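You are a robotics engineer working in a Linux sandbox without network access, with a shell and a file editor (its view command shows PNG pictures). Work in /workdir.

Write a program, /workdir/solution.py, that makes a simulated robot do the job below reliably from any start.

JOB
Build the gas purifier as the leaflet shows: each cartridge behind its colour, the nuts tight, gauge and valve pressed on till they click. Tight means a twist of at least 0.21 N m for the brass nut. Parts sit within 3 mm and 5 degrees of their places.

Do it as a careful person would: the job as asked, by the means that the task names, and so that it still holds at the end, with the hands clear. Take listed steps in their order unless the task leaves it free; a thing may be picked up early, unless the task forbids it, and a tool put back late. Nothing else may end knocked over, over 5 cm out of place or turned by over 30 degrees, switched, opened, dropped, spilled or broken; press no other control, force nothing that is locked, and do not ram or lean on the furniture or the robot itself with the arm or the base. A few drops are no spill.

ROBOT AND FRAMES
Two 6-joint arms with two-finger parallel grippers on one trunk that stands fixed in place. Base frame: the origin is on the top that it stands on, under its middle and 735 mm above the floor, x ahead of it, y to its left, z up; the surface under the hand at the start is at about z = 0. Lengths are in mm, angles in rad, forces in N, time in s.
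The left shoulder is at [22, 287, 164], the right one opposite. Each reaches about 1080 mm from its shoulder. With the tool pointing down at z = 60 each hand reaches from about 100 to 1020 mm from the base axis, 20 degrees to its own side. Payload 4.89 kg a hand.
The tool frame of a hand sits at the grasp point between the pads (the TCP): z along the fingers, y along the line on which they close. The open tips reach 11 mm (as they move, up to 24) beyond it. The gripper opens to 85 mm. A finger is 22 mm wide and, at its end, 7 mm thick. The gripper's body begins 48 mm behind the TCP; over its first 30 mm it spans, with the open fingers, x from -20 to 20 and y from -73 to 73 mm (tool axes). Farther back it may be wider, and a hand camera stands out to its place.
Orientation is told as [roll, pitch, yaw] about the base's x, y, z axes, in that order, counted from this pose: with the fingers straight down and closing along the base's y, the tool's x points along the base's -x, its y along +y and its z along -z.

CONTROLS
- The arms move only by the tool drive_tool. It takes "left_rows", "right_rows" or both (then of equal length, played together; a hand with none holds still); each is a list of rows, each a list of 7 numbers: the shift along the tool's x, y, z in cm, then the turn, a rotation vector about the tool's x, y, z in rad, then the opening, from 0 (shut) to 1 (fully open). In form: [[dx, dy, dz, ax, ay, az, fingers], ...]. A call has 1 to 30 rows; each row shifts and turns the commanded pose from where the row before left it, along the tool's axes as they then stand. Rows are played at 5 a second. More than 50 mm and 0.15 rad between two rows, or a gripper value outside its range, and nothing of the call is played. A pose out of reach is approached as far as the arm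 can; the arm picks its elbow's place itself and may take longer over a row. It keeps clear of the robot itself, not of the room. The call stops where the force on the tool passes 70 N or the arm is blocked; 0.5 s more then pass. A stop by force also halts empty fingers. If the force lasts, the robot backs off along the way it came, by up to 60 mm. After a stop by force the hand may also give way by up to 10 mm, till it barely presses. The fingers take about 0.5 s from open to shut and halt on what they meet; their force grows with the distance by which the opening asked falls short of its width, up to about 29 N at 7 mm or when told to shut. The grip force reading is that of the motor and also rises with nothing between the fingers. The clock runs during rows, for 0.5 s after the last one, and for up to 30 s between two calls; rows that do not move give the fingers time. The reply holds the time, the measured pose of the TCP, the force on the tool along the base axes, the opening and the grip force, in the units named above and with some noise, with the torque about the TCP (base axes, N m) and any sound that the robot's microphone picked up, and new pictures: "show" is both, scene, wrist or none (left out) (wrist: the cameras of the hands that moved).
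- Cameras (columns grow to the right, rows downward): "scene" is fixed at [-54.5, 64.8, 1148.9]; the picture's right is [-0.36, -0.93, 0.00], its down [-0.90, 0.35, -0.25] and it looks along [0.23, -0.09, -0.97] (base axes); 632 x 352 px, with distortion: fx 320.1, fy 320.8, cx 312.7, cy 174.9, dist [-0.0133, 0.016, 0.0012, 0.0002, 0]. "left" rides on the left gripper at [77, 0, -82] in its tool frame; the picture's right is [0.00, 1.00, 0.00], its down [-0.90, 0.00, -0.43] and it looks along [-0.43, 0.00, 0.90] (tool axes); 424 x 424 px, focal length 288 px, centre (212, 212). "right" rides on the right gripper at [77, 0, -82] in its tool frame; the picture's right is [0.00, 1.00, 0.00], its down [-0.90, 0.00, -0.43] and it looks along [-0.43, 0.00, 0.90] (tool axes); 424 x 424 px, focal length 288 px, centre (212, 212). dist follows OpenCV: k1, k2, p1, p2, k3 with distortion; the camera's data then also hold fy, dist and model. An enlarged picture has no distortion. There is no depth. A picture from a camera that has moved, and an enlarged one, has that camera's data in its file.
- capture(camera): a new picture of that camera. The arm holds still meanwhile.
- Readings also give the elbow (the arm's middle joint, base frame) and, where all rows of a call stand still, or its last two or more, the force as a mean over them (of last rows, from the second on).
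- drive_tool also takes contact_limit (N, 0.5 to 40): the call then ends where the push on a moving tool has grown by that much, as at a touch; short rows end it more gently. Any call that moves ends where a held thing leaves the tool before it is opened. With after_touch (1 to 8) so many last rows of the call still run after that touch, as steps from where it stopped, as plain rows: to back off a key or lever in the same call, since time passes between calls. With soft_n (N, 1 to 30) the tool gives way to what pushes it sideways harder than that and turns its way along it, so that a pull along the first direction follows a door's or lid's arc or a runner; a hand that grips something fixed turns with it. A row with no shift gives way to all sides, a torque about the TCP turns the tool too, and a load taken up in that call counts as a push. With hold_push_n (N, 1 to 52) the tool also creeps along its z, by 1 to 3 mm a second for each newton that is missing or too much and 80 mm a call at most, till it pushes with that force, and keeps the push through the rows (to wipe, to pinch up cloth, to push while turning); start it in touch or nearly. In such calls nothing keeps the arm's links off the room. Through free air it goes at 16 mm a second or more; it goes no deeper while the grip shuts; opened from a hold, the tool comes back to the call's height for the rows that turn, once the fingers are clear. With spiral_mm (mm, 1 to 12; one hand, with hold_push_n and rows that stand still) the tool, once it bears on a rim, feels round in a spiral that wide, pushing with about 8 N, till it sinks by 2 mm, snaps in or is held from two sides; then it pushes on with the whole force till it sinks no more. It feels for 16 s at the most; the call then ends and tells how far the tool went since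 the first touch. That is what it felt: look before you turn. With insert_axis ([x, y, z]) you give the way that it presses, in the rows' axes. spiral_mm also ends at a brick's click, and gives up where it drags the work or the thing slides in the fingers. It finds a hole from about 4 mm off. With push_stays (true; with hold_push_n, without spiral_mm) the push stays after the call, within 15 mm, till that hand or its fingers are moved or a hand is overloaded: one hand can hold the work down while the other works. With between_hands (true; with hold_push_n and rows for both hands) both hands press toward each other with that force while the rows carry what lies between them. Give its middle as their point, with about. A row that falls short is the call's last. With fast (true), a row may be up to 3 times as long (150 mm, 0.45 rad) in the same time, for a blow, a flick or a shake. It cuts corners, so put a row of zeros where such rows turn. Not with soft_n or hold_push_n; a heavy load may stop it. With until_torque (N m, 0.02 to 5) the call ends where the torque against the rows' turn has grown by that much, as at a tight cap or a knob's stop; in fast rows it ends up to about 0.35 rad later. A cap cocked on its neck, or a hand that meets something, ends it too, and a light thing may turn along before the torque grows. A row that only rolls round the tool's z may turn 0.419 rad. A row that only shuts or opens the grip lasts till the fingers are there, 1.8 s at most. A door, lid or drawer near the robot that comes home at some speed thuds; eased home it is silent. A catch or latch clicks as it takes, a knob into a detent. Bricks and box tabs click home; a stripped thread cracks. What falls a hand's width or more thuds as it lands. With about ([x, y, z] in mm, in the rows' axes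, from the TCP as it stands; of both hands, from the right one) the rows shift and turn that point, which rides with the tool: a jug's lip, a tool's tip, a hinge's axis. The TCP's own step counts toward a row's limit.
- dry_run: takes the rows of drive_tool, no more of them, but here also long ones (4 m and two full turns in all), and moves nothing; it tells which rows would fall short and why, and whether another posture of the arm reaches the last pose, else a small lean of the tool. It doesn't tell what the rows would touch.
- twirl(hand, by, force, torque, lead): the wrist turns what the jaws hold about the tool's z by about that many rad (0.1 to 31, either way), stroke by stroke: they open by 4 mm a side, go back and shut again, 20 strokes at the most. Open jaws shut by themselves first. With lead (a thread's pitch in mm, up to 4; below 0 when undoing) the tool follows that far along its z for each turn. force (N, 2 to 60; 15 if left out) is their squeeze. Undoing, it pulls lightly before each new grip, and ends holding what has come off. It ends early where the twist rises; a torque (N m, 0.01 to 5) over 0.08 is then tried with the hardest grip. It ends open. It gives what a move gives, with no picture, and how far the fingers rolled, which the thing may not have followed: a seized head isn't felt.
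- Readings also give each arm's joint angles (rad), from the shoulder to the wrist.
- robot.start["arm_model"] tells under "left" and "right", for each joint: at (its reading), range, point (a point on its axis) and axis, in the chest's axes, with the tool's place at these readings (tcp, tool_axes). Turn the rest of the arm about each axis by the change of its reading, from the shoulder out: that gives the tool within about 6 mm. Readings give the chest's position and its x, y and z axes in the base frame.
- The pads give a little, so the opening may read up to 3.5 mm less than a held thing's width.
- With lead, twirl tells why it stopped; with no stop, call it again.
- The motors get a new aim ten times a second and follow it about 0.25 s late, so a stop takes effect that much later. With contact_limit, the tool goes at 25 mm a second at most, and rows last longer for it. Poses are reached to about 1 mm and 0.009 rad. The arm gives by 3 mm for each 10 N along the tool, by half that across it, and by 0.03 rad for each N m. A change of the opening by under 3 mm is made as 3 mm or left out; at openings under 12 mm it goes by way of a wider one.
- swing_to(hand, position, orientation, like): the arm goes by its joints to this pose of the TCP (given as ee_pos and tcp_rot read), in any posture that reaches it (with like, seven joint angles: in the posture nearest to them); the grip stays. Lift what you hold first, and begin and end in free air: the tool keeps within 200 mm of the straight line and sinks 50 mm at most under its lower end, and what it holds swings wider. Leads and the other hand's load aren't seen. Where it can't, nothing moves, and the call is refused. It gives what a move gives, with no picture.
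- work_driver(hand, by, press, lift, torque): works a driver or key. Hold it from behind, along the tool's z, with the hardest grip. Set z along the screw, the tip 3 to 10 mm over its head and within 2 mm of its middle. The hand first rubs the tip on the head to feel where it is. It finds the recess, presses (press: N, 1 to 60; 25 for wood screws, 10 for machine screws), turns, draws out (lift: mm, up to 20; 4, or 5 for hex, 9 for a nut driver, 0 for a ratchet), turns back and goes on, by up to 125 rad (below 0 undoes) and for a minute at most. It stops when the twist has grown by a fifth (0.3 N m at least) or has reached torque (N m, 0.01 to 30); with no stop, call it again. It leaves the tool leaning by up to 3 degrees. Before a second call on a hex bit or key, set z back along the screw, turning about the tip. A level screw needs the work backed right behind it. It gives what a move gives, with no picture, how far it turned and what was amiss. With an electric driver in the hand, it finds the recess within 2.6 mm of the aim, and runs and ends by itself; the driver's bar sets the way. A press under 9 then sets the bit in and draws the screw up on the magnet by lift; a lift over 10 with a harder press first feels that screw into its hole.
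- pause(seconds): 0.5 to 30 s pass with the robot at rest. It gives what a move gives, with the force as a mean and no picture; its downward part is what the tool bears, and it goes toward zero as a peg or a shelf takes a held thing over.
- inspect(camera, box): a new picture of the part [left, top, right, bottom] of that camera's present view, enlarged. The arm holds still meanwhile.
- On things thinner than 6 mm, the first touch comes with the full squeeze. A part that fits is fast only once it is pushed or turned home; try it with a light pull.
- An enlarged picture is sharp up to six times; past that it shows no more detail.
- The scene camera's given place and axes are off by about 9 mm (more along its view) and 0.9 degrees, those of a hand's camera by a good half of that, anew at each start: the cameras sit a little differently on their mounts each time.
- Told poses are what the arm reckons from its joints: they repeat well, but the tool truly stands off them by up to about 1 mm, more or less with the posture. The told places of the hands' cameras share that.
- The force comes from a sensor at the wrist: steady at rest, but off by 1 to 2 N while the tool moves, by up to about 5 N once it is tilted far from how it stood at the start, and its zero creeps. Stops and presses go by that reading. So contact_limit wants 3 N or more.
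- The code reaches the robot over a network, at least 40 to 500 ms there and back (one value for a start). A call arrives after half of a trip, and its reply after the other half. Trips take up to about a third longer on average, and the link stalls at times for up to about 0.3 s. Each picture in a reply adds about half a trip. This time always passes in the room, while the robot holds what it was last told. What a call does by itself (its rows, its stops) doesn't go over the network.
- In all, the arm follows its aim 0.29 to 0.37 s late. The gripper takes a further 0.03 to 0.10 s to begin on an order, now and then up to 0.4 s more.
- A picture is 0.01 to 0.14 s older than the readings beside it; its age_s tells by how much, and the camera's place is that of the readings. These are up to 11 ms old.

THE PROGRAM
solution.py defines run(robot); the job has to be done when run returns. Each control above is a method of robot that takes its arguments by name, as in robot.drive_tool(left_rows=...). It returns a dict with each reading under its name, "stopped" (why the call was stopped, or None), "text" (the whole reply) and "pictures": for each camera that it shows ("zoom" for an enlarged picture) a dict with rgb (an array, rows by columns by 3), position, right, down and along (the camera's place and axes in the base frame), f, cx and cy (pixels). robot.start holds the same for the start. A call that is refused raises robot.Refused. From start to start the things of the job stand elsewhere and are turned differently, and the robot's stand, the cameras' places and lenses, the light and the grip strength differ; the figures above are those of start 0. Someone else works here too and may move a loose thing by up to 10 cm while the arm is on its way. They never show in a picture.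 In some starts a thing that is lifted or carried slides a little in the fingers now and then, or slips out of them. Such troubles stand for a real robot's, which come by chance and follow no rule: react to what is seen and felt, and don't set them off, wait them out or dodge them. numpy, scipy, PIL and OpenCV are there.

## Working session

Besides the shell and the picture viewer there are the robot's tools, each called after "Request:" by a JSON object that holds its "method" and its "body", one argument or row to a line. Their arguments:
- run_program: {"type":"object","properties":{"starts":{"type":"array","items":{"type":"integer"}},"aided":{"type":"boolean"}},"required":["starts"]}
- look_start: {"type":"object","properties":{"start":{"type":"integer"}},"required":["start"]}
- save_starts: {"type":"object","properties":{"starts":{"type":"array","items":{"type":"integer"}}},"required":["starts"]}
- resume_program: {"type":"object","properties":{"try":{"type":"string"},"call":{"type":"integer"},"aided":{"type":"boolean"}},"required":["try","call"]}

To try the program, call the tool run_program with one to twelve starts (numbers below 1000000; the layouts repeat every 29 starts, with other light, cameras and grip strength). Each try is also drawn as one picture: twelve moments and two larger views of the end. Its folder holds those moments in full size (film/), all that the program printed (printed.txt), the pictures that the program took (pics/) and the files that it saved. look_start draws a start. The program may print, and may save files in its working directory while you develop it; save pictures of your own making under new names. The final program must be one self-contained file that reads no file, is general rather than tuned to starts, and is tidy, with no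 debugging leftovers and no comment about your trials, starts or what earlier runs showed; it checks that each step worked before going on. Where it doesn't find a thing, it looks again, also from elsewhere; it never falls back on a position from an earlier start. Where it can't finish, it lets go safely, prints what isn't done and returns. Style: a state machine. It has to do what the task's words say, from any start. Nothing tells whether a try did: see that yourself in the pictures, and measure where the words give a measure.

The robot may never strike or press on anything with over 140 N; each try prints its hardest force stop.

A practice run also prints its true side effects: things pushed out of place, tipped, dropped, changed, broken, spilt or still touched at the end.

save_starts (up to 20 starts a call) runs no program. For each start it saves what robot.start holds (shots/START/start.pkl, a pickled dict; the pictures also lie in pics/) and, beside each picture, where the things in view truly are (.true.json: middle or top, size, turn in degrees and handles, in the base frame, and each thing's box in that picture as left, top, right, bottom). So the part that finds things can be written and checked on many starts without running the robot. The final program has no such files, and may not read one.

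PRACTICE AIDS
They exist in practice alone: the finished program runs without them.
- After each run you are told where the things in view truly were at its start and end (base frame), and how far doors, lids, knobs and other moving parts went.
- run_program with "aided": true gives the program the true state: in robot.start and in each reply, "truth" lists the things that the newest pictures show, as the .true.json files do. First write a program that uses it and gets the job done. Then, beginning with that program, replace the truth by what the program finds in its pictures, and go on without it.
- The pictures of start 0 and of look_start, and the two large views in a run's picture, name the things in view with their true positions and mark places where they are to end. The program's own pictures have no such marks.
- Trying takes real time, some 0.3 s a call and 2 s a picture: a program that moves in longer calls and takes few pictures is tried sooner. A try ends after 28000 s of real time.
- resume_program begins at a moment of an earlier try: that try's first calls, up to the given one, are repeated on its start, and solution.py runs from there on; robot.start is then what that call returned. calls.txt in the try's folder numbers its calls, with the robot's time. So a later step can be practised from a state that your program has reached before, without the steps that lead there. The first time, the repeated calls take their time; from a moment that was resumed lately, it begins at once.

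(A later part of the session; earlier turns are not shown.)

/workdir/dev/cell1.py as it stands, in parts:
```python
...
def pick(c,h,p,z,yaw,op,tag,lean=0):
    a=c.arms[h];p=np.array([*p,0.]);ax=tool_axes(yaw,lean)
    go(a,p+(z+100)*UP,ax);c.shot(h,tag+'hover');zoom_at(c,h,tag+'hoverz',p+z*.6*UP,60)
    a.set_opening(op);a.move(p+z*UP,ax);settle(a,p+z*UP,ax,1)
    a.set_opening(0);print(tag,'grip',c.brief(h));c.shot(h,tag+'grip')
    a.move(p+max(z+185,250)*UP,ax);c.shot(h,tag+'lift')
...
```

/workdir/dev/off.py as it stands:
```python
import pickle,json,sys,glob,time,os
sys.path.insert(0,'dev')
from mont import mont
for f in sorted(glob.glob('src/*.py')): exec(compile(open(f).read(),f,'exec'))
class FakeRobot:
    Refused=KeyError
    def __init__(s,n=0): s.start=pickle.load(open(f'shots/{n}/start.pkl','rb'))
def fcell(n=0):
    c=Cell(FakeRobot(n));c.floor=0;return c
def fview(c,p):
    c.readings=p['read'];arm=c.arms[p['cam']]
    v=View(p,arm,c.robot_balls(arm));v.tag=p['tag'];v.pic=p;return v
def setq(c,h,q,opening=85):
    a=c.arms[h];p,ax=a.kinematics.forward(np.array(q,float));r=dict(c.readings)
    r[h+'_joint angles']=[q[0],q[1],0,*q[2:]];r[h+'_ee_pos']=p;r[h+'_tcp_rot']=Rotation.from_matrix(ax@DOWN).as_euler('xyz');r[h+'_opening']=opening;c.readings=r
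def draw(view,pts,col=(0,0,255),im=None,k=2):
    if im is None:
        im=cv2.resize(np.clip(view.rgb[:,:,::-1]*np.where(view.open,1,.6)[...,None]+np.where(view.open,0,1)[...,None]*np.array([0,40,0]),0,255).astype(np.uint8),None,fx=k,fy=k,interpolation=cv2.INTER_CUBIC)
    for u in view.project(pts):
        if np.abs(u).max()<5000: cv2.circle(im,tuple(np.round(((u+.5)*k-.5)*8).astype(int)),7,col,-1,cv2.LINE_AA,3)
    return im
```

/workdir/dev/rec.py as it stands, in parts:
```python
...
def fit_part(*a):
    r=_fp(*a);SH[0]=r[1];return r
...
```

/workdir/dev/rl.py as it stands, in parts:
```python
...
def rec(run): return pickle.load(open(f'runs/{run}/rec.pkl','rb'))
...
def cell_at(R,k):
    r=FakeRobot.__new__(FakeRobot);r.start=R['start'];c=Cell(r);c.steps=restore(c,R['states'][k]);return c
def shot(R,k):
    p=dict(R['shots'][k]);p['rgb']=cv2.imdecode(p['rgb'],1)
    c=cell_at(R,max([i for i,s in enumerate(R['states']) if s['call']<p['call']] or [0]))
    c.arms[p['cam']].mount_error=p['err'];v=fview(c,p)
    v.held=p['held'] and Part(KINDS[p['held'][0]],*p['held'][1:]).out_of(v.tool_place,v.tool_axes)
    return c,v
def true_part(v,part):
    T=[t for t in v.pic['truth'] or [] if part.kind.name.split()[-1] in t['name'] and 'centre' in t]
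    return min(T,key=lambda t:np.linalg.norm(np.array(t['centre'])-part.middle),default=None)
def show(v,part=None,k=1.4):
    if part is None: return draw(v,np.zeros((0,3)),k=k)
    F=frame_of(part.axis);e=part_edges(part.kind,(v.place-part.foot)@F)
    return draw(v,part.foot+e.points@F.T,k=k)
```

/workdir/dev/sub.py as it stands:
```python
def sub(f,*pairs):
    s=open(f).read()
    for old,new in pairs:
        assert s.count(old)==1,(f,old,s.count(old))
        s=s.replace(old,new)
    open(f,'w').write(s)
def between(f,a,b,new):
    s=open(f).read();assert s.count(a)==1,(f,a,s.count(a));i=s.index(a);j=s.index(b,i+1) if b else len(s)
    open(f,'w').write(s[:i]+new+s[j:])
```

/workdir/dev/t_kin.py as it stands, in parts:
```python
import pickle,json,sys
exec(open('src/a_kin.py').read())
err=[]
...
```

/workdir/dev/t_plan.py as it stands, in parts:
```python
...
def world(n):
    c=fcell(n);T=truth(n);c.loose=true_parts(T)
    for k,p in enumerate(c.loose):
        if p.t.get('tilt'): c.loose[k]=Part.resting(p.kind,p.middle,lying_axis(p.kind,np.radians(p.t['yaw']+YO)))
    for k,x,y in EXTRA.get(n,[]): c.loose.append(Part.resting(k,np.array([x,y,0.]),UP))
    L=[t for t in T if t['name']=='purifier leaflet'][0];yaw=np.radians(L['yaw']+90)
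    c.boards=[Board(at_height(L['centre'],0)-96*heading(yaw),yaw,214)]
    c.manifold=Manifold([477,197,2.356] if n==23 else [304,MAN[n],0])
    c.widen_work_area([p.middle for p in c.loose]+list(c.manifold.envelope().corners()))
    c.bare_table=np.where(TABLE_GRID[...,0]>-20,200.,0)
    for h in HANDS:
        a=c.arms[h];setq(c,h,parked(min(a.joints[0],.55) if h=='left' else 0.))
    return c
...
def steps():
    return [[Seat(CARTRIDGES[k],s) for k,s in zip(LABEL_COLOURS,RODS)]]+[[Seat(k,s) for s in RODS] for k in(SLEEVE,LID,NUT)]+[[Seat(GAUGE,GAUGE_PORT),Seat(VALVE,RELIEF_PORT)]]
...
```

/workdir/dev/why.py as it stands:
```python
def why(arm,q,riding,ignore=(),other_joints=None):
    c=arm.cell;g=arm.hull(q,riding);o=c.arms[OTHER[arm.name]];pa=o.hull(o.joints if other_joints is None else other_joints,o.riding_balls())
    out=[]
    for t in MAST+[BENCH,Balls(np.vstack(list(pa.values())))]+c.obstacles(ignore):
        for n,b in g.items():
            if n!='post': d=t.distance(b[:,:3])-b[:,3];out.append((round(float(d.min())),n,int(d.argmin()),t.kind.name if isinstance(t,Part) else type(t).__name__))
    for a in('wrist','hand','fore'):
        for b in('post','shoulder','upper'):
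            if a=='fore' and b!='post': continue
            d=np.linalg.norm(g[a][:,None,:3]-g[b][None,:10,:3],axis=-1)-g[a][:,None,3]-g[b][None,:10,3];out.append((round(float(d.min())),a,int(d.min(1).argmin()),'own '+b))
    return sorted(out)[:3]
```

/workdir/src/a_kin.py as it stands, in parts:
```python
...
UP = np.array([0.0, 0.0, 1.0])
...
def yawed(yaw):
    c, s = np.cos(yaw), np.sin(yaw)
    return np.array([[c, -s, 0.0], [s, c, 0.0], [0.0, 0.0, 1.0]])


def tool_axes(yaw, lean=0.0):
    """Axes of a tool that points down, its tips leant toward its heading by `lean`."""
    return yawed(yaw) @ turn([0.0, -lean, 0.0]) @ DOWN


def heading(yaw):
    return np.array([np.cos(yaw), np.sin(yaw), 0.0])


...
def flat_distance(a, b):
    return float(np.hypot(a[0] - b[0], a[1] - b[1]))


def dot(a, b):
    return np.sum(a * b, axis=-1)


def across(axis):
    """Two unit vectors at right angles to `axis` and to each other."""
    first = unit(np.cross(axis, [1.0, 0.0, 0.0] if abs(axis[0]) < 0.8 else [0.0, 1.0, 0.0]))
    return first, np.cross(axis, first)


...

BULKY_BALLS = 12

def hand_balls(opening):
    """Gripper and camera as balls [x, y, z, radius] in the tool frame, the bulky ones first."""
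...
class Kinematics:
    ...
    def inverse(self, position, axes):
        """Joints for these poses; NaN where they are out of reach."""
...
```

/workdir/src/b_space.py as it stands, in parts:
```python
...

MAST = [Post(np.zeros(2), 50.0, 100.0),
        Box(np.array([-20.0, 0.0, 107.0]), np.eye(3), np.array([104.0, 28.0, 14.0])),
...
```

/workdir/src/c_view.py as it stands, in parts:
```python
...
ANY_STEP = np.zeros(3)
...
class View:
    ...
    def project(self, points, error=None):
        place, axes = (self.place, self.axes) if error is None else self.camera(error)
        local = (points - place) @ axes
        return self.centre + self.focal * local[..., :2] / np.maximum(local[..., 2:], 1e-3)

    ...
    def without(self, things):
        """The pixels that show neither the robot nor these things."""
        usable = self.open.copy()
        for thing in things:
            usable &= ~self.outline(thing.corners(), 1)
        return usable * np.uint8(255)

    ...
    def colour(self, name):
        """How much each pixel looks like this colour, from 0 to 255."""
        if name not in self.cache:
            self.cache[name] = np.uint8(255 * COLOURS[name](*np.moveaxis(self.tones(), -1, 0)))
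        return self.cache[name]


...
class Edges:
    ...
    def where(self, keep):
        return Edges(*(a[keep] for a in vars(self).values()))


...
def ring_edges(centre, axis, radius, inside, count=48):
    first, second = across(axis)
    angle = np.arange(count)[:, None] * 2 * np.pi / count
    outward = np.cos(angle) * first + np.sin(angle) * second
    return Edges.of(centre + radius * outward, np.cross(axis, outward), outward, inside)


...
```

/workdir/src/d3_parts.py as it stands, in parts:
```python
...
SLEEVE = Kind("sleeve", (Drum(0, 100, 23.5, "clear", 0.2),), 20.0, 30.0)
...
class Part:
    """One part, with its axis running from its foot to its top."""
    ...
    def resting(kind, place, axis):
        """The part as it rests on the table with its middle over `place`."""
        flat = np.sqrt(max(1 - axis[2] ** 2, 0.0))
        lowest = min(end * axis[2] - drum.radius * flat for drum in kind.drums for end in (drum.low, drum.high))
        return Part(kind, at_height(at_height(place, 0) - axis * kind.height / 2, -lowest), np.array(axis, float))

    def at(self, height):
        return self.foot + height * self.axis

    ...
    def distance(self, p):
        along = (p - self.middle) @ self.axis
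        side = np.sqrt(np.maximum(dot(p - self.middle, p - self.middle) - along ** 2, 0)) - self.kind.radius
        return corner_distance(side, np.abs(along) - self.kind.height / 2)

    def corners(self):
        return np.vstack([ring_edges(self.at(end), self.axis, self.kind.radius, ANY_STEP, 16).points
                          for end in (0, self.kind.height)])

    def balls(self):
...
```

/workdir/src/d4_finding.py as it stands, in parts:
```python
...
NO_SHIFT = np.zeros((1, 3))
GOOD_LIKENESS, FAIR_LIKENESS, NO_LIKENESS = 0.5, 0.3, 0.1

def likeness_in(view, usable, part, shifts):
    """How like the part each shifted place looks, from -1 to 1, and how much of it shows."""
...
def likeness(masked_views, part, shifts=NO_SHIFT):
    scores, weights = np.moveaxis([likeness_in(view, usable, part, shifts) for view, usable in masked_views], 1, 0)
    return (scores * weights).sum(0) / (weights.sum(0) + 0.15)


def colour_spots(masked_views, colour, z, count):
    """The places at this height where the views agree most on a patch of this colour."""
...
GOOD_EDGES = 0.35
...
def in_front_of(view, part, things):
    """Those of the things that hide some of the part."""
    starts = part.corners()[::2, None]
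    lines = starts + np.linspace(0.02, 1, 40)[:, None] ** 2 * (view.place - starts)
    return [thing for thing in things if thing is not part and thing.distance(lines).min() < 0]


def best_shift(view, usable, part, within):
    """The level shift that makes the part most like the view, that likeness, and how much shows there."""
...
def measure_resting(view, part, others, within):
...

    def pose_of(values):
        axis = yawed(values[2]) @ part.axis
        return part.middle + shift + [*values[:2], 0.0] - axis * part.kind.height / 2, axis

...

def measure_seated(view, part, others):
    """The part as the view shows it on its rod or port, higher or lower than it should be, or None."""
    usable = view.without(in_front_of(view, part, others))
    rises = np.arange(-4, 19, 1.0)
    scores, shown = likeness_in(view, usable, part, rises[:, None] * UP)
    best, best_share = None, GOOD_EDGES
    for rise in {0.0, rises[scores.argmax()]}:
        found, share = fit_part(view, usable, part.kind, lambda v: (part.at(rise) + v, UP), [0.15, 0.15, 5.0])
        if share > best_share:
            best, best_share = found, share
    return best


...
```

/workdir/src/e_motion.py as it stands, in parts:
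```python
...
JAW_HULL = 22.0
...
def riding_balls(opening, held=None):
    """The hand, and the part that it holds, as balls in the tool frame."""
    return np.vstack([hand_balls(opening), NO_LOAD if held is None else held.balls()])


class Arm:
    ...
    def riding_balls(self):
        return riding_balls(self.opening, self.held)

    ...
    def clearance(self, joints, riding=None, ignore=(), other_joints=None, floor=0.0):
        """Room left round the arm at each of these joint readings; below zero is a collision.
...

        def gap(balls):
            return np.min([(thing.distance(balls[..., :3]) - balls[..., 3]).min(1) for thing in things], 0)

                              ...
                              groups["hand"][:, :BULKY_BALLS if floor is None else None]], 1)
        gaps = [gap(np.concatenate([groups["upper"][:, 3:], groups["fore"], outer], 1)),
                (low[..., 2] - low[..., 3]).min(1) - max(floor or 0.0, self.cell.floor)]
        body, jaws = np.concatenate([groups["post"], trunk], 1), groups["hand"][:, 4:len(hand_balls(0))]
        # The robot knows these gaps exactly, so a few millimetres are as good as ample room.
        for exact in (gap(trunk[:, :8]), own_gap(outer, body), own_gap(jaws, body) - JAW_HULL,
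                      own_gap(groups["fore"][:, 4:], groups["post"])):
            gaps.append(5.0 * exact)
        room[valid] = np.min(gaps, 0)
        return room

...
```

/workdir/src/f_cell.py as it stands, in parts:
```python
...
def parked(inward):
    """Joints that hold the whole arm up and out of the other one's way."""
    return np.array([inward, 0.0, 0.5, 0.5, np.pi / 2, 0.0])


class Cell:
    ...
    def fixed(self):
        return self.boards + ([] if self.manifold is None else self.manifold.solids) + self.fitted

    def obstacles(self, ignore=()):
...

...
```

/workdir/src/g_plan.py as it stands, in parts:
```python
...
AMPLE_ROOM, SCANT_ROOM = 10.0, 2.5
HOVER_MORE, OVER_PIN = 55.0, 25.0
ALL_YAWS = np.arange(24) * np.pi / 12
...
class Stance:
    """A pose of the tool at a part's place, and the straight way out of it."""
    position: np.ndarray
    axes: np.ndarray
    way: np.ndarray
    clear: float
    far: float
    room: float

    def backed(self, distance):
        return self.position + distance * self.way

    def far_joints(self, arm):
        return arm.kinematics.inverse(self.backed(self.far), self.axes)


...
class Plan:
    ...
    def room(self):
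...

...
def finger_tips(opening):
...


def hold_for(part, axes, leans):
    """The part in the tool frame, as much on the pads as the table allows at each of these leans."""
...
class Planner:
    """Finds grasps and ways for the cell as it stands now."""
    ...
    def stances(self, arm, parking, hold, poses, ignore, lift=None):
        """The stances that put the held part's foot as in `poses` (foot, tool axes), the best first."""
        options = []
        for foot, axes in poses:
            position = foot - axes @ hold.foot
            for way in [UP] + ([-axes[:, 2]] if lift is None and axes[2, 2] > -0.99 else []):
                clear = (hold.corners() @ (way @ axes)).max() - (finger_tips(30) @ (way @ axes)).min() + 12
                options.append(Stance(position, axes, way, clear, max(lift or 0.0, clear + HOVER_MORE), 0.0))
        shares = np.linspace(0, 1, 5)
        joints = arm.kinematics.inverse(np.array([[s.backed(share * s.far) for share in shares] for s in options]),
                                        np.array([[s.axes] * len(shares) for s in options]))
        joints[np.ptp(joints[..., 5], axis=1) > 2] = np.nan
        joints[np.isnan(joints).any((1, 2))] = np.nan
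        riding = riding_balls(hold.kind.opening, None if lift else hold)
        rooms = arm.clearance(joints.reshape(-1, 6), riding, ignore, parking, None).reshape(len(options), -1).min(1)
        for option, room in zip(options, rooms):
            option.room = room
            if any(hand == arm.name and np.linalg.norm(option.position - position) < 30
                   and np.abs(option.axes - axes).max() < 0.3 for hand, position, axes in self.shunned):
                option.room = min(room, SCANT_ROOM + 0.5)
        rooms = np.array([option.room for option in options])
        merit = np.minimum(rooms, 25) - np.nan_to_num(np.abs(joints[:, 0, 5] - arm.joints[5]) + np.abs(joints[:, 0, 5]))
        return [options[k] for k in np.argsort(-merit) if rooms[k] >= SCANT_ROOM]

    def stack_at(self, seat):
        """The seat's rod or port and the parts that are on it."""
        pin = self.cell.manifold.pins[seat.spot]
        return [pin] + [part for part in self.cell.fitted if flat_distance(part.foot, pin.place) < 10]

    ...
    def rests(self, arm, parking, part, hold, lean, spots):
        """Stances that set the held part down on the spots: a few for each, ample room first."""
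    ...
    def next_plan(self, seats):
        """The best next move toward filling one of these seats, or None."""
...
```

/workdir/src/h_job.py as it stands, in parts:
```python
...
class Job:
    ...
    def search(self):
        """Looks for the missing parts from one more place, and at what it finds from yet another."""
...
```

```bash
cd /workdir && cat > dev/whyplan.py <<'E'
exec(open('dev/why.py').read())
def why_pick(c,part,hands=('right','left'),leans=(0,-.25,.25,-.5,.5),park=None,n=1):
    for h in hands:
        arm=c.arms[h];pk=parked(0.3) if park is None else parked(park)
        for lean in leans:
            hold=hold_for(part,tool_axes(0.,lean),[lean])
            if not hold: print(h,lean,'no hold');continue
            res=[]
            for yaw in ALL_YAWS:
                ax=tool_axes(yaw,lean);p=part.foot-ax@hold.foot;q=arm.kinematics.inverse(p,ax)
                if np.isnan(q).any(): continue
                rid=riding_balls(part.kind.opening,hold)
                res.append((round(arm.clearance(q,rid,[part],pk,None)[0]),round(yaw,2),why(arm,q,rid,[part],pk)[:2]))
            print(h,lean,sorted(res)[::-1][:n])
E
cat > /tmp/pr.py <<'E'
exec(open('dev/rl.py').read());exec(open('dev/whyplan.py').read())
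R=rec('024_start7');c=cell_at(R,len(R['states'])-1)
why_pick(c,[p for p in c.loose if 'carbon' in p.kind.name][0],('right',))
R=rec('024_start20');c=cell_at(R,len(R['states'])-1);print([(p.kind.name,p.foot.round()) for p in c.loose if p.kind is SLEEVE],c.manifold.values)
why_pick(c,[p for p in c.loose if p.kind is SLEEVE][0],('right',))
E
python3 /tmp/pr.py | cut -c1-250
```

```text
right 0 [(-4, np.float64(6.02), [(-4, 'hand', 40, 'Box'), (10, 'hand', 40, 'Box')])]
right -0.25 [(-4, np.float64(6.02), [(-4, 'hand', 40, 'Box'), (10, 'hand', 40, 'Box')])]
right 0.25 [(-4, np.float64(6.02), [(-4, 'hand', 40, 'Box'), (10, 'hand', 40, 'Box')])]
right -0.5 [(-4, np.float64(6.02), [(-4, 'hand', 40, 'Box'), (2, 'hand', 7, 'Post')])]
right 0.5 [(-4, np.float64(6.02), [(-4, 'hand', 40, 'Box'), (0, 'hand', 2, 'sleeve')])]
[('sleeve', array([372.,  89.,   0.]))] [3.04027834e+02 2.97812677e+01 8.94972920e-04]
right 0 [(1, np.float64(6.02), [(1, 'hand', 40, 'Box'), (7, 'hand', 2, 'Post')])]
right -0.25 [(1, np.float64(6.02), [(1, 'hand', 40, 'Box'), (9, 'hand', 40, 'Box')])]
right 0.25 [(1, np.float64(6.02), [(1, 'hand', 40, 'Box'), (6, 'hand', 6, 'sleeve')])]
right -0.5 [(1, np.float64(6.02), [(1, 'hand', 40, 'Box'), (9, 'hand', 40, 'Box')])]
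right 0.5 [(1, np.float64(4.19), [(1, 'hand', 16, 'sleeve'), (1, 'hand', 40, 'Box')])]
```

```bash
cd /workdir && cat > /tmp/ed.py <<'E'
import sys;sys.path.insert(0,'dev')
from sub import *
sub('src/d3_parts.py',
('''        return np.vstack([ring_edges(self.at(end), self.axis, self.kind.radius, ANY_STEP, 16).points
                          for end in (0, self.kind.height)])
''','''        angles = np.arange(16) * np.pi / 8
        ring = self.kind.radius * np.column_stack([np.cos(angles), np.sin(angles)]) @ across(self.axis)
        return np.vstack([self.foot + ring, self.at(self.kind.height) + ring])
'''))
sub('src/b_space.py',
('''MAST = [''','''FAR_ENOUGH = 40.0


def least_gap(things, groups):
    """For each pose, the least gap between the things and these groups of balls [pose, ball, 4]."""
    centres = np.stack([balls[..., :3].mean(1) for balls in groups])
    sizes = np.stack([(np.linalg.norm(balls[..., :3] - centre[:, None], axis=-1) + balls[..., 3]).max(1)
                      for balls, centre in zip(groups, centres)])
    gaps = np.full(len(groups[0]), FAR_ENOUGH)
    for thing in things:
        for balls, near in zip(groups, thing.distance(centres) - sizes < gaps):
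            if near.any():
                gaps[near] = np.minimum(gaps[near], (thing.distance(balls[near, :, :3]) - balls[near, :, 3]).min(1))
    return gaps


def mutual_gap(first, second):
    """For each pose, the least gap between two groups of balls."""
    a, b = first[..., :3], second[..., :3]
    squares = dot(a, a)[:, :, None] - 2 * a @ b.swapaxes(1, 2) + dot(b, b)[:, None]
    return (np.sqrt(np.maximum(squares, 0)) - first[:, :, None, 3] - second[:, None, :, 3]).min((1, 2))


MAST = ['''))
between('src/e_motion.py','''
        def gap(balls):''','''        room[valid] = np.min(gaps, 0)''','''        post, upper, fore, wrist, hand = (groups[name] for name in ("post", "upper", "fore", "wrist", "hand"))
        trunk = np.concatenate([post, groups["shoulder"], upper[:, :10]], 1)
        low = np.concatenate([fore, wrist, hand[:, :BULKY_BALLS if floor is None else None]], 1)
        gaps = [least_gap(things, [upper[:, 3:], fore[:, :6], fore[:, 6:], wrist, hand[:, :4], hand[:, 4:]]),
                (low[..., 2] - low[..., 3]).min(1) - max(floor or 0.0, self.cell.floor)]
        # The robot knows these gaps exactly, so a few millimetres are as good as ample room.
        for exact in (least_gap(things, [groups["shoulder"], upper[:, :3]]), mutual_gap(fore[:, 4:], post),
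                      mutual_gap(np.concatenate([wrist, hand[:, :4], hand[:, HAND_BALLS:]], 1), trunk),
                      mutual_gap(hand[:, 4:HAND_BALLS], trunk) - JAW_HULL):
            gaps.append(5.0 * exact)
''')
sub('src/a_kin.py',('BULKY_BALLS = 12','BULKY_BALLS, HAND_BALLS = 12, 40'))
between('src/g_plan.py','''        options = []
        for foot, axes in poses:''','''        for option, room in zip(options, rooms):''','''        options, corners, tips = [], hold.corners(), finger_tips(30)
        for foot, axes in poses:
            for way in [UP] + ([-axes[:, 2]] if lift is None and axes[2, 2] > -0.99 else []):
                clear = (corners @ (way @ axes)).max() - (tips @ (way @ axes)).min() + 12
                options.append(Stance(foot - axes @ hold.foot, axes, way, clear, max(lift or 0.0, clear + HOVER_MORE)))
        places = np.array([option.backed(np.linspace(0, option.far, 5)[:, None]) for option in options])
        turns = np.array([[option.axes] * 5 for option in options])
        joints = arm.kinematics.inverse(places, turns)
        joints[np.ptp(joints[..., 5], axis=1) > 2] = np.nan
        joints[np.isnan(joints).any((1, 2))] = np.nan
        rooms = arm.clearance(joints.reshape(-1, 6), hand_balls(hold.kind.opening), ignore, parking, None)
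        rooms = rooms.reshape(len(options), -1).min(1)
        if lift is None and rooms.max() >= SCANT_ROOM:
            rooms = np.minimum(rooms, self.load_room(hold, places, turns, ignore))
''')
sub('src/g_plan.py',
('''    far: float
    room: float
''','''    far: float
    room: float = 0.0
'''),
('''    def stack_at(self, seat):''','''    def load_room(self, hold, places, turns, ignore):
        """Room round the held part on its way up; it need not have more than where it rests."""
        load = hold.balls()
        centres = places[:, :, None] + np.einsum("...ij,nj->...ni", turns, load[:, :3])
        balls = np.concatenate([centres, np.broadcast_to(load[:, 3:], centres.shape[:-1] + (1,))], -1)
        gaps = least_gap(MAST + self.cell.obstacles(ignore), [balls.reshape(-1, len(load), 4)]).reshape(len(places), -1)
        return np.where(gaps < gaps[:, :1] - 0.5, gaps, np.inf).min(1)

    def stack_at(self, seat):'''))
E
python3 /tmp/ed.py; cat > /tmp/pr.py <<'E'
exec(open('dev/rl.py').read());exec(open('dev/why.py').read())
print(len(hand_balls(0)))
for r in('024_start7','024_start20'):
    R=rec(r);c=cell_at(R,len(R['states'])-1)
    seats=next(filter(None,([s for s in st if not s.done] for st in c.steps)))
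    t=time.time();p=Planner(c,[]).next_plan(seats);print(p and (p.arm.name,p.pick.room,p.place.room),time.time()-t)
exec(open('dev/t_plan.py').read().split("if __name__")[0])
c=world(15);c.loose=[p for p in c.loose if p.kind is not SLEEVE or p.foot[0]<100]
import cProfile,pstats
pr=cProfile.Profile();pr.enable();print(Planner(c,[]).next_plan(steps()[1][:1]));pr.disable()
pstats.Stats(pr).sort_stats('cumtime').print_stats(22)
exec(open('dev/whyplan.py').read())
why_pick(c,[p for p in c.loose if p.kind is SLEEVE][0],leans=(0,-.25,.25,-.5,.5,-.75,-1.))
E
python3 /tmp/pr.py | cut -c1-170
```

```text
40
('right', np.float64(25.44811856575525), np.float64(25.95257817174506)) 0.3270890712738037
('right', np.float64(29.70600954716199), np.float64(40.0)) 0.29943203926086426
Plan(arm=<__main__.Arm object at 0x7f23bfccf390>, parking=array([0.11      , 0.        , 0.5       , 0.5       , 1.57079633,
       0.        ]), part=Part(kind=Kind(name='sleeve', drums=(Drum(low=0, high=100, radius=23.5, colour='clear', bevel=0.2, face=''),), bore=20.0, seat=30.0, lying_pitch
       [ 0.8660254, -0.5      ,  0.       ],
       [ 0.       ,  0.       , -1.       ]]), way=array([0., 0., 1.]), clear=np.float64(46.16830813166502), far=np.float64(101.16830813166501), room=np.float64(18.908965
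       [-0.70710678,  0.70710678,  0.        ],
       [ 0.        ,  0.        , -1.        ]]), way=array([0., 0., 1.]), clear=np.float64(46.16830813166502), far=150.0, room=np.float64(38.14128398452131)), seat=Seat(
         164142 function calls (164077 primitive calls) in 0.359 seconds

   Ordered by: cumulative time
   List reduced from 269 to 22 due to restriction <22>

   ncalls  tottime  percall  cumtime  percall filename:lineno(function)
        1    0.000    0.000    0.357    0.357 src/g_plan.py:289(next_plan)
        2    0.000    0.000    0.357    0.179 src/g_plan.py:293(<genexpr>)
        1    0.000    0.000    0.357    0.357 src/g_plan.py:78(best_of)
        2    0.000    0.000    0.357    0.179 src/g_plan.py:163(fits)
       10    0.014    0.001    0.310    0.031 src/e_motion.py:129(route)
       35    0.004    0.000    0.224    0.006 src/e_motion.py:69(clearance)
        2    0.000    0.000    0.209    0.105 src/g_plan.py:96(crews)
        7    0.000    0.000    0.209    0.030 src/f_cell.py:182(parkings)
       69    0.019    0.000    0.138    0.002 src/b_space.py:80(least_gap)
      358    0.019    0.000    0.089    0.000 src/a_kin.py:129(chain)
      281    0.002    0.000    0.069    0.000 src/a_kin.py:147(forward)
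       77    0.003    0.000    0.067    0.001 src/e_motion.py:64(hull)
       77    0.009    0.000    0.065    0.001 src/a_kin.py:175(balls)
        1    0.000    0.000    0.058    0.058 src/g_plan.py:156(gets_on)
        2    0.000    0.000    0.046    0.023 src/g_plan.py:173(<genexpr>)
        1    0.000    0.000    0.046    0.046 src/g_plan.py:151(gets_to)
      879    0.017    0.000    0.041    0.000 src/d3_parts.py:91(distance)
        2    0.001    0.001    0.037    0.018 src/g_plan.py:104(stances)
    11978    0.034    0.000    0.034    0.000 {method 'reduce' of 'numpy.ufunc' objects}
      695    0.010    0.000    0.026    0.000 src/a_kin.py:99(balls_along)


right 0 [(-3, np.float64(4.71), [(-3, 'hand', 45, 'Box'), (1, 'hand', 16, 'Post')])]
right -0.25 [(-3, np.float64(4.71), [(-3, 'hand', 45, 'Box'), (-2, 'hand', 17, 'Post')])]
right 0.25 [(-3, np.float64(4.71), [(-3, 'hand', 45, 'Box'), (3, 'hand', 16, 'Post')])]
right -0.5 [(-3, np.float64(4.19), [(-3, 'hand', 45, 'Box'), (-2, 'wrist', 12, 'Bar')])]
right 0.5 [(-3, np.float64(4.19), [(-3, 'hand', 45, 'Box'), (17, 'hand', 41, 'Post')])]
right -0.75 [(-3, np.float64(1.05), [(-3, 'hand', 45, 'Box'), (13, 'hand', 17, 'carbon cartridge')])]
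right -1.0 [(-3, np.float64(1.05), [(-3, 'hand', 45, 'Box'), (9, 'hand', 17, 'carbon cartridge')])]
left 0 [(-360, np.float64(6.02), [(-72, 'shoulder', 4, 'Box'), (-49, 'upper', 0, 'Box')])]
left -0.25 [(-288, np.float64(0.52), [(-58, 'shoulder', 4, 'Box'), (-37, 'upper', 0, 'Box')])]
left 0.25 [(-288, np.float64(3.67), [(-58, 'shoulder', 4, 'Box'), (-37, 'upper', 0, 'Box')])]
left -0.5 [(-163, np.float64(0.79), [(-33, 'shoulder', 4, 'Box'), (-24, 'upper', 1, 'Box')])]
left 0.5 [(-163, np.float64(3.93), [(-33, 'shoulder', 4, 'Box'), (-24, 'upper', 1, 'Box')])]
left -0.75 [(-21, np.float64(0.79), [(-4, 'upper', 1, 'Box'), (-3, 'hand', 45, 'Box')])]
left -1.0 [(-3, np.float64(0.79), [(-3, 'hand', 45, 'Box'), (13, 'hand', 18, 'carbon cartridge')])]
```

```bash
cd /workdir && cat > /tmp/ed.py <<'E'
import sys;sys.path.insert(0,'dev')
from sub import *
sub('src/g_plan.py',('gaps < gaps[:, :1] - 0.5','gaps < gaps[:, :1] - 2'),
('''            option.room = room
            if any(hand == arm.name and np.linalg.norm(option.position - position) < 30
                   and np.abs(option.axes - axes).max() < 0.3 for hand, position, axes in self.shunned):
                option.room = min(room, SCANT_ROOM + 0.5)
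''','''            failures = sum(hand == arm.name and np.linalg.norm(option.position - position) < 30
                           and np.abs(option.axes - axes).max() < 0.3 for hand, position, axes in self.shunned)
            option.room = min(room, SCANT_ROOM + 0.75 - 0.5 * failures) if failures else room
'''))
E
python3 /tmp/ed.py
sed -i 's/c.manifold=Manifold(\[477,197,2.356\] if n==23 else \[304,MAN\[n\],0\])/c.manifold=Manifold({23:[477,197,2.356],24:[235,-190,0]}.get(n) or [304,MAN[n],0])/' dev/t_plan.py
grep -H "measure_resting None" runs/02[34]*/log.txt | cut -c1-150
```

```text
runs/023_start27/log.txt:       s80 measure_resting None sh0.29 err [-0.1, 0.9, -0.5] tilt 0 | 
runs/023_start8/log.txt:       s88 measure_resting None sh0.32 err [0.6, -0.5, -0.5] tilt 0 | 
runs/023_start8/log.txt:       s91 measure_resting None sh0.31 err [0.7, -0.1, -0.5] tilt 0 | 
runs/023_start8/log.txt:       s94 measure_resting None sh0.34 err [0.6, -0.3, -0.5] tilt 0 | 
runs/023_start8/log.txt:       s111 measure_resting None sh0.32 err [-0.2, -0.2, -0.5] tilt 0 | 
runs/023_start8/log.txt:       s114 measure_resting None sh0.28 err [-0.2, -0.1, -0.5] tilt 0 | 
runs/023_start8/log.txt:       s121 measure_resting None sh0.31 err [0.5, -0.5, -0.5] tilt 0 | 
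runs/023_start8/log.txt:       s124 measure_resting None sh0.33 err [0.4, -0.2, -0.5] tilt 0 | 
runs/023_start8/log.txt:       s127 measure_resting None sh0.29 err [0.5, -0.1, -0.5] tilt 0 | 
runs/023_start8/log.txt:       s130 measure_resting None sh0.32 err [0.6, -0.1, -0.5] tilt 0 | 
runs/023_start8/log.txt:       s138 measure_resting None sh0.35 err [-0.1, -0.0, -0.5] tilt 0 | 
runs/024_start19/log.txt:       s64 measure_resting None sh0.33 err [0.8, 0.7, 0.0] tilt 0 | 
runs/024_start19/log.txt:       s67 measure_resting None sh0.28 err [-0.7, 0.1, 0.0] tilt 0 | 
runs/024_start2/log.txt:       s60 measure_resting None sh0.26 err [-0.2, -0.4, 0.0] tilt 0 | 
runs/024_start2/log.txt:       s119 measure_resting None sh0.54 err [-1.6, 0.3, 0.0] tilt 0 | 
runs/024_start2/log.txt:       s122 measure_resting None sh0.49 err [-1.7, 0.6, 0.0] tilt 0 | 
runs/024_start20/log.txt:       s52 measure_resting None sh0.26 err [-0.1, -1.0, 0.0] tilt 0 | 
runs/024_start21/log.txt:       s55 measure_resting None sh0.35 err [1.3, 0.2, 0.0] tilt 0 | 
runs/024_start21/log.txt:       s63 measure_resting None sh0.31 err [-1.0, 2.7, 0.0] tilt 0 | 
runs/024_start21/log.txt:       s65 measure_resting None sh0.32 err [-2.5, 14.3, 0.0] tilt 0 | 
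runs/024_start22/log.txt:       s88 measure_resting None sh0.00 err [0.0, -0.6, -0.5] tilt 0 | 
runs/024_start22/log.txt:       s93 measure_resting None sh0.64 err [-0.5, 0.4, -0.5] tilt 0 | 
runs/024_start9/log.txt:       s88 measure_resting None sh0.17 err [-0.0, -0.1, -0.5] tilt 0 | 
runs/024_start9/log.txt:       s90 measure_resting None sh0.14 err [2.5, -0.2, -0.5] tilt 0 | 
runs/024_start9/log.txt:       s129 measure_resting None sh0.84 err [1.7, 0.8, 0.0] tilt 0 | 
```

```bash
cd /workdir && cat > dev/t_rest.py <<'E'
exec(open('dev/rl.py').read())
import re
def cases(pat):
    for d in sorted(glob.glob(f'runs/{pat}*/rec.pkl')):
        run=d.split('/')[1];R=None;cur=None
        for l in open(f'runs/{run}/log.txt'):
            m=re.search(r'choose>APPROACH cpu\d+ #(\d+) (\w+)(\[.*?\])',l)
            if m: cur=(int(m[1]),np.array(eval(m[3])))
            m=re.match(r'\s+s(\d+) measure_resting (None|d(\[.*?\]))',l)
            if m:
                yield run,int(m[1]),cur[1].copy(),m[2]=='None'
                if m[3]: cur=(cur[0],cur[1]+eval(m[3]))
RC={}
def load(run,k,foot):
    if run not in RC: RC.clear();RC[run]=rec(run)
    c,v=shot(RC[run],k);part=min(c.loose,key=lambda p:np.linalg.norm(p.foot-foot));part.foot=foot;return c,v,part
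if __name__=='__main__':
    ims=[]
    for run,k,foot,none in cases('024'):
        if none:
            c,v,p=load(run,k,foot);u=v.without(in_front_of(v,p,c.fixed()+c.loose));sh,sc,shown=best_shift(v,u,p,6)
            print(run,k,p.kind.name,sh,round(sc,2),round(shown,2),round(v.focal))
            im=show(v,p,1.)
            if v.focal<300:
                x,y=np.clip(v.project(p.middle),90,334).astype(int);im=show(v,p,2.)[2*y-180:2*y+180,2*x-180:2*x+180]
            im=cv2.resize(im,(340,340),interpolation=cv2.INTER_AREA);cv2.putText(im,f'{run[9:]} s{k}',(3,15),0,.5,(0,0,255),1);ims.append(im)
    while len(ims)%5: ims.append(0*ims[0])
    cv2.imwrite('v/a.png',np.vstack([np.hstack(ims[i:i+5]) for i in range(0,len(ims),5)]))
E
python3 dev/t_rest.py
```

```text
024_start19 64 sleeve [0. 2. 0.] 0.81 1.0 288
024_start19 67 sleeve [4. 2. 0.] 0.87 1.0 671
024_start2 60 sleeve [2. 2. 0.] 0.89 0.94 671
024_start2 119 gauge [ 0. -2.  0.] 0.26 1.0 848
024_start2 122 gauge [0. 2. 0.] 0.28 0.95 848
024_start20 52 sleeve [-2.  4.  0.] 0.74 1.0 671
024_start21 55 sleeve [0. 0. 0.] 0.89 1.0 288
024_start21 63 sleeve [0. 0. 0.] 0.86 0.99 288
024_start21 65 sleeve [-4. -6.  0.] 0.67 0.95 288
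024_start22 88 brass nut [0. 0. 0.] -0.0 0.0 288
024_start22 93 brass nut [0. 0. 0.] 0.07 0.79 1174
024_start9 88 lid [-6.  0.  0.] 0.84 0.71 814
024_start9 90 lid [-6. -2.  0.] 0.85 1.0 288
024_start9 129 gauge [-2.  0.  0.] 0.21 0.99 848
```

View /workdir/v/a.png

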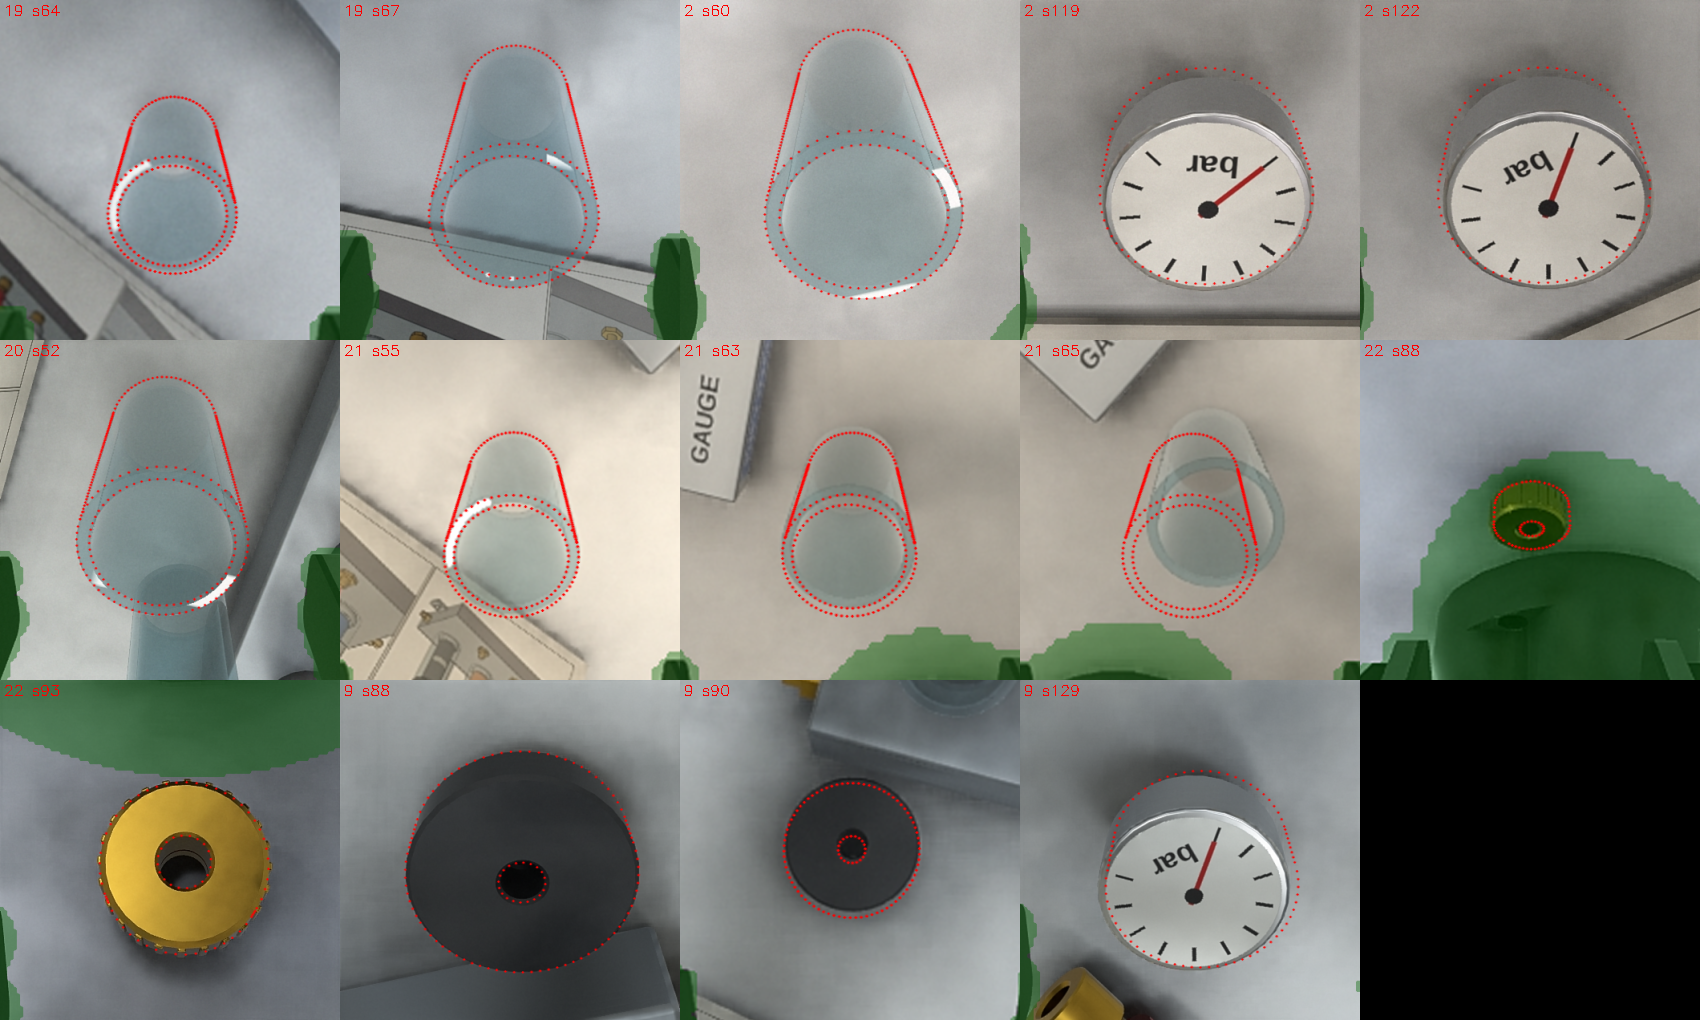

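```bash
cd /workdir && cat > /tmp/t.py <<'E'
exec(open('dev/t_rest.py').read().split("if __name__")[0])
import collections
res=collections.defaultdict(list)
for run,k,foot,none in cases('024'):
    c,v,p=load(run,k,foot)
    if not p.upright or k>200: continue
    u=v.without(in_front_of(v,p,c.fixed()+c.loose));sh,sc,shown=best_shift(v,u,p,16 if v.focal<300 else 6)
    T=true_part(v,p)
    if T is None or shown<.1: continue
    out=[]
    for s in [sh,np.zeros(3)]+[sh+3.5*heading(a*np.pi/3) for a in range(6)]:
        f,share=fit_part(v,u,p.kind,lambda x:(p.foot+s+[*x[:2],0],UP),[5.,5.,.3])
        out.append((share,flat_distance(f.middle,T['centre'])))
    # nothing there
    s=np.array([0,0,0.]);null=0
    for a in range(4):
        s=2.2*p.kind.radius*heading(a*1.57+.4)+10*heading(a*1.57)
        null=max(null,fit_part(v,u,p.kind,lambda x:(p.foot+s+[*x[:2],0],UP),[5.,5.,.3])[1])
    res[p.kind.name.split()[-1],v.focal>300].append((*out[0],*max(out[:2]),*max(out),sc,null))
for k,r in sorted(res.items()):
    r=np.array(r);f=lambda x,q:np.percentile(x,q).round(2).tolist()
    print(k,len(r),'| one sh',f(r[:,0],[0,10]),'e',f(r[:,1],[50,90,100]),'| two',f(r[:,2],[0,10]),f(r[:,3],[50,90,100]),'| all',f(r[:,4],[0,10]),f(r[:,5],[50,90,100]),'| like',f(r[:,6],[0,10]),'null',f(r[:,7],[50,100]))
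E
python3 /tmp/t.py
```

```text
('cartridge', False) 24 | one sh [0.62, 0.7] e [0.7, 1.19, 1.56] | two [0.63, 0.7] [0.7, 1.19, 1.56] | all [0.64, 0.71] [0.7, 1.2, 1.61] | like [0.68, 0.81] null [0.04, 0.14]
('cartridge', True) 24 | one sh [0.68, 0.74] e [0.61, 1.2, 1.51] | two [0.68, 0.74] [0.61, 1.2, 1.51] | all [0.69, 0.75] [0.58, 1.2, 1.51] | like [0.68, 0.81] null [0.05, 0.13]
('gauge', False) 6 | one sh [0.41, 0.43] e [1.8, 2.03, 2.12] | two [0.47, 0.47] [1.68, 1.94, 2.12] | all [0.5, 0.5] [1.63, 1.96, 2.12] | like [0.74, 0.74] null [0.13, 0.33]
('gauge', True) 6 | one sh [0.42, 0.45] e [1.06, 1.23, 1.32] | two [0.49, 0.5] [1.06, 1.16, 1.18] | all [0.51, 0.55] [0.66, 1.06, 1.14] | like [0.21, 0.24] null [0.15, 0.26]
('lid', False) 17 | one sh [0.13, 0.88] e [0.81, 1.4, 3.99] | two [0.83, 0.89] [0.68, 1.12, 1.55] | all [0.83, 0.89] [0.68, 1.13, 1.55] | like [0.78, 0.85] null [0.08, 0.19]
('lid', True) 16 | one sh [0.7, 0.79] e [0.72, 1.07, 1.35] | two [0.77, 0.79] [0.72, 1.07, 1.35] | all [0.77, 0.79] [0.72, 1.07, 1.35] | like [0.8, 0.85] null [0.0, 0.38]
('nut', False) 65 | one sh [0.57, 0.73] e [0.83, 1.35, 1.56] | two [0.57, 0.73] [0.83, 1.35, 1.56] | all [0.62, 0.75] [0.84, 1.35, 3.72] | like [0.87, 0.87] null [0.0, 0.08]
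('nut', True) 15 | one sh [0.6, 0.62] e [0.89, 1.46, 1.76] | two [0.6, 0.62] [0.89, 1.46, 1.76] | all [0.62, 0.64] [0.87, 1.48, 1.76] | like [0.07, 0.94] null [0.0, 0.0]
('sleeve', False) 27 | one sh [0.31, 0.41] e [0.7, 2.54, 4.02] | two [0.31, 0.48] [0.67, 1.63, 4.02] | all [0.47, 0.54] [0.68, 1.13, 1.88] | like [0.58, 0.73] null [0.06, 0.14]
('sleeve', True) 23 | one sh [0.26, 0.29] e [0.84, 3.23, 3.68] | two [0.5, 0.56] [0.65, 1.32, 1.56] | all [0.5, 0.56] [0.65, 1.45, 1.66] | like [0.72, 0.78] null [0.08, 0.14]
('valve', False) 3 | one sh [0.66, 0.69] e [1.25, 1.28, 1.29] | two [0.76, 0.76] [1.25, 1.28, 1.29] | all [0.76, 0.77] [1.22, 1.23, 1.23] | like [0.86, 0.86] null [0.0, 0.0]
('valve', True) 3 | one sh [0.95, 0.95] e [0.97, 1.24, 1.31] | two [0.95, 0.95] [0.97, 1.24, 1.31] | all [0.95, 0.95] [0.98, 1.24, 1.31] | like [0.93, 0.93] null [0.0, 0.0]
```

```bash
cd /workdir && cat > /tmp/ed.py <<'E'
import sys;sys.path.insert(0,'dev')
from sub import *
between('src/d4_finding.py','''    def pose_of(values):
        axis = yawed(values[2]) @ part.axis''','''def measure_seated''','''    best, best_share = None, max(GOOD_EDGES, 0.55 - score / 2)
    for start in [shift, np.zeros(3)] + [shift + 3.5 * heading(k * np.pi / 3) for k in range(6)]:
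        def pose_of(values):
            axis = yawed(values[2]) @ part.axis
            return part.middle + start + [*values[:2], 0.0] - axis * part.kind.height / 2, axis

        found, share = fit_part(view, usable, part.kind, pose_of, [5.0, 5.0, 0.3])
        if share > best_share and shown > 0.1:
            best, best_share = found, 1.1 * share
    return best


''')
sub('src/d4_finding.py',('GOOD_LIKENESS, FAIR_LIKENESS, NO_LIKENESS = 0.5, 0.3, 0.1','GOOD_LIKENESS, NO_LIKENESS = 0.5, 0.1'))
E
python3 /tmp/ed.py; grep -h "survey\|search" runs/024_start7/log.txt | cut -c1-60,480-900 | head -1;  grep -h "search>" runs/024_start7/log.txt | cut -c1-150; grep -c "search>" runs/02[34]*/log.txt;  grep -o -H "survey.*" runs/02[34]*/log.txt | sed 's/survey.*missing/ /' | grep -v TROUBLE | uniq
cat > /tmp/t.py <<'E'
exec(open('dev/rl.py').read())
R=rec('024_start7');V=[shot(R,k) for k in range(19)];c=V[0][0];vs=[v for _,v in V if v.tag=='survey']
for v in vs: v.arm.mount_error=c.arms[v.arm.name].mount_error
p=Part.resting(SLEEVE,np.array([185.,-126,0]),UP)
mv=[(v,v.without(c.fixed())) for v in vs]
print([tuple(np.round(likeness_in(v,u,p,NO_SHIFT),2)[:,0].tolist()) for v,u in mv]);print(likeness(mv,p))
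print(colour_spots(mv,'clear',50,12))
ims=[]
for v,u in mv:
    x,y=v.project(p.middle).astype(int)
    if 20<x<400 and 20<y<400 and v.open[y,x]:
        im=show(v,p,1.)if 0 else draw(v,np.zeros((0,3)),k=1);im=cv2.copyMakeBorder(np.hstack([im]),60,60,60,60,0)[y:y+120,x:x+120]
        cl=cv2.copyMakeBorder(np.dstack([v.colour('clear'),v.colour('table')//2,(255-u)//2]),60,60,60,60,0)[y:y+120,x:x+120]
        ims.append(cv2.resize(np.vstack([im,cl]),None,fx=1.7,fy=1.7))
cv2.imwrite('v/a.png',np.hstack(ims[:8]))
E
python3 /tmp/t.py
```

```text
0 t0 s0 survey>CHOOSE cpu47 views 18 man [302.95, -70.37, -0
39 t60 s18 search>CHOOSE cpu1 target [480.0, -56.0, 25.0] last sleeve[410.8, 166.3, 0.0] missing ['sleeve']
42 t94 s19 search>CHOOSE cpu1 target [480.0, 40.0, 25.0] last sleeve[410.8, 166.3, 0.0] missing ['sleeve']
44 t97 s20 search>CHOOSE cpu1 target [64.0, -24.0, 25.0] last sleeve[410.8, 166.3, 0.0] missing ['sleeve']
46 t103 s21 search>CHOOSE cpu1 target [480.0, -248.0, 25.0] last sleeve[410.8, 166.3, 0.0] missing ['sleeve']
48 t109 s22 search>CHOOSE cpu1 target [480.0, -152.0, 25.0] last sleeve[410.8, 166.3, 0.0] missing ['sleeve']
50 t116 s23 search>CHOOSE cpu1 target [704.0, -56.0, 25.0] last sleeve[410.8, 166.3, 0.0] missing ['sleeve']
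52 t120 s24 search>CHOOSE cpu1 target [0.0, -344.0, 25.0] last sleeve[410.8, 166.3, 0.0] missing ['sleeve']
55 t130 s25 search>CHOOSE cpu1 target [704.0, -216.0, 25.0] last sleeve[410.8, 166.3, 0.0] missing ['sleeve']
58 t141 s26 search>CHOOSE cpu3 target [64.0, 328.0, 25.0] last sleeve[410.8, 166.3, 0.0] missing ['sleeve']
61 t151 s27 search>CHOOSE cpu7 target [0.0, -504.0, 25.0] last sleeve[410.8, 166.3, 0.0] missing ['sleeve']
64 t172 s28 search>CHOOSE cpu1 target [0.0, 72.0, 25.0] last sleeve[410.8, 166.3, 0.0] missing ['sleeve']
67 t181 s29 search>CHOOSE cpu1 target [704.0, 72.0, 25.0] last sleeve[410.8, 166.3, 0.0] missing ['sleeve']
70 t192 s30 search>CHOOSE cpu1 target [160.0, -408.0, 25.0] last sleeve[410.8, 166.3, 0.0] missing ['sleeve']
72 t198 s31 search>CHOOSE cpu1 target [192.0, 264.0, 25.0] last sleeve[410.8, 166.3, 0.0] missing ['sleeve']
74 t203 s32 search>CHOOSE cpu1 target [32.0, 520.0, 25.0] last sleeve[410.8, 166.3, 0.0] missing ['sleeve']
77 t211 s33 search>CHOOSE cpu1 target [384.0, -760.0, 25.0] last sleeve[410.8, 166.3, 0.0] missing ['sleeve']
140 t350 s56 search>CHOOSE cpu0 target [384.0, -24.0, 25.0] last sleeve[410.8, 166.3, 0.0] missing ['sleeve']
142 t353 s57 search>CHOOSE cpu1 target [192.0, -56.0, 25.0] last sleeve[410.8, 166.3, 0.0] missing ['sleeve']
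173 t417 s65 search>CHOOSE cpu0 target [384.0, -120.0, 25.0] last sleeve[410.8, 166.3, 0.0] missing ['sleeve']
175 t422 s66 search>CHOOSE cpu1 target [192.0, 40.0, 25.0] last sleeve[184.3, -123.7, 0.0] missing []
runs/023_start27/log.txt:0
runs/023_start8/log.txt:3
runs/024_start15/log.txt:0
runs/024_start19/log.txt:0
runs/024_start2/log.txt:0
runs/024_start20/log.txt:0
runs/024_start21/log.txt:0
runs/024_start22/log.txt:1
runs/024_start23/log.txt:20
runs/024_start24/log.txt:0
runs/024_start7/log.txt:20
runs/024_start9/log.txt:3
runs/023_start27/log.txt:  []
runs/023_start8/log.txt:  ['sleeve']
runs/024_start15/log.txt:  []
runs/024_start19/log.txt:  []
runs/024_start2/log.txt:  []
runs/024_start20/log.txt:  []
runs/024_start21/log.txt:  []
runs/024_start22/log.txt:  []
runs/024_start23/log.txt:  []
runs/024_start7/log.txt:  ['sleeve']
runs/024_start9/log.txt:  ['sleeve']
[(-0.01, 0.0), (0.77, 0.19), (0.78, 0.3), (0.21, 0.01), (0.59, 0.35), (0.66, 0.37), (0.88, 0.35), (-1.0, 0.0), (0.49, 0.43), (0.35, 0.38), (0.49, 0.18), (0.43, 0.21), (0.74, 0.34), (-1.0, 0.0), (0.95, 0.4), (-1.0, 0.0), (0.96, 0.12), (0.81, 0.26)]
[0.64891298]
[[ 712.  608.   50.]
 [ 644.  612.   50.]
 [ 716.  680.   50.]
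 [ 788.  684.   50.]
 [ 788.  604.   50.]
 [ 160.   72.   50.]
 [ 576.  612.   50.]
 [ 572.  680.   50.]
 [ 644.  684.   50.]
 [ 416.  180.   50.]
 [ 416.  144.   50.]
 [ 184. -108.   50.]]
```

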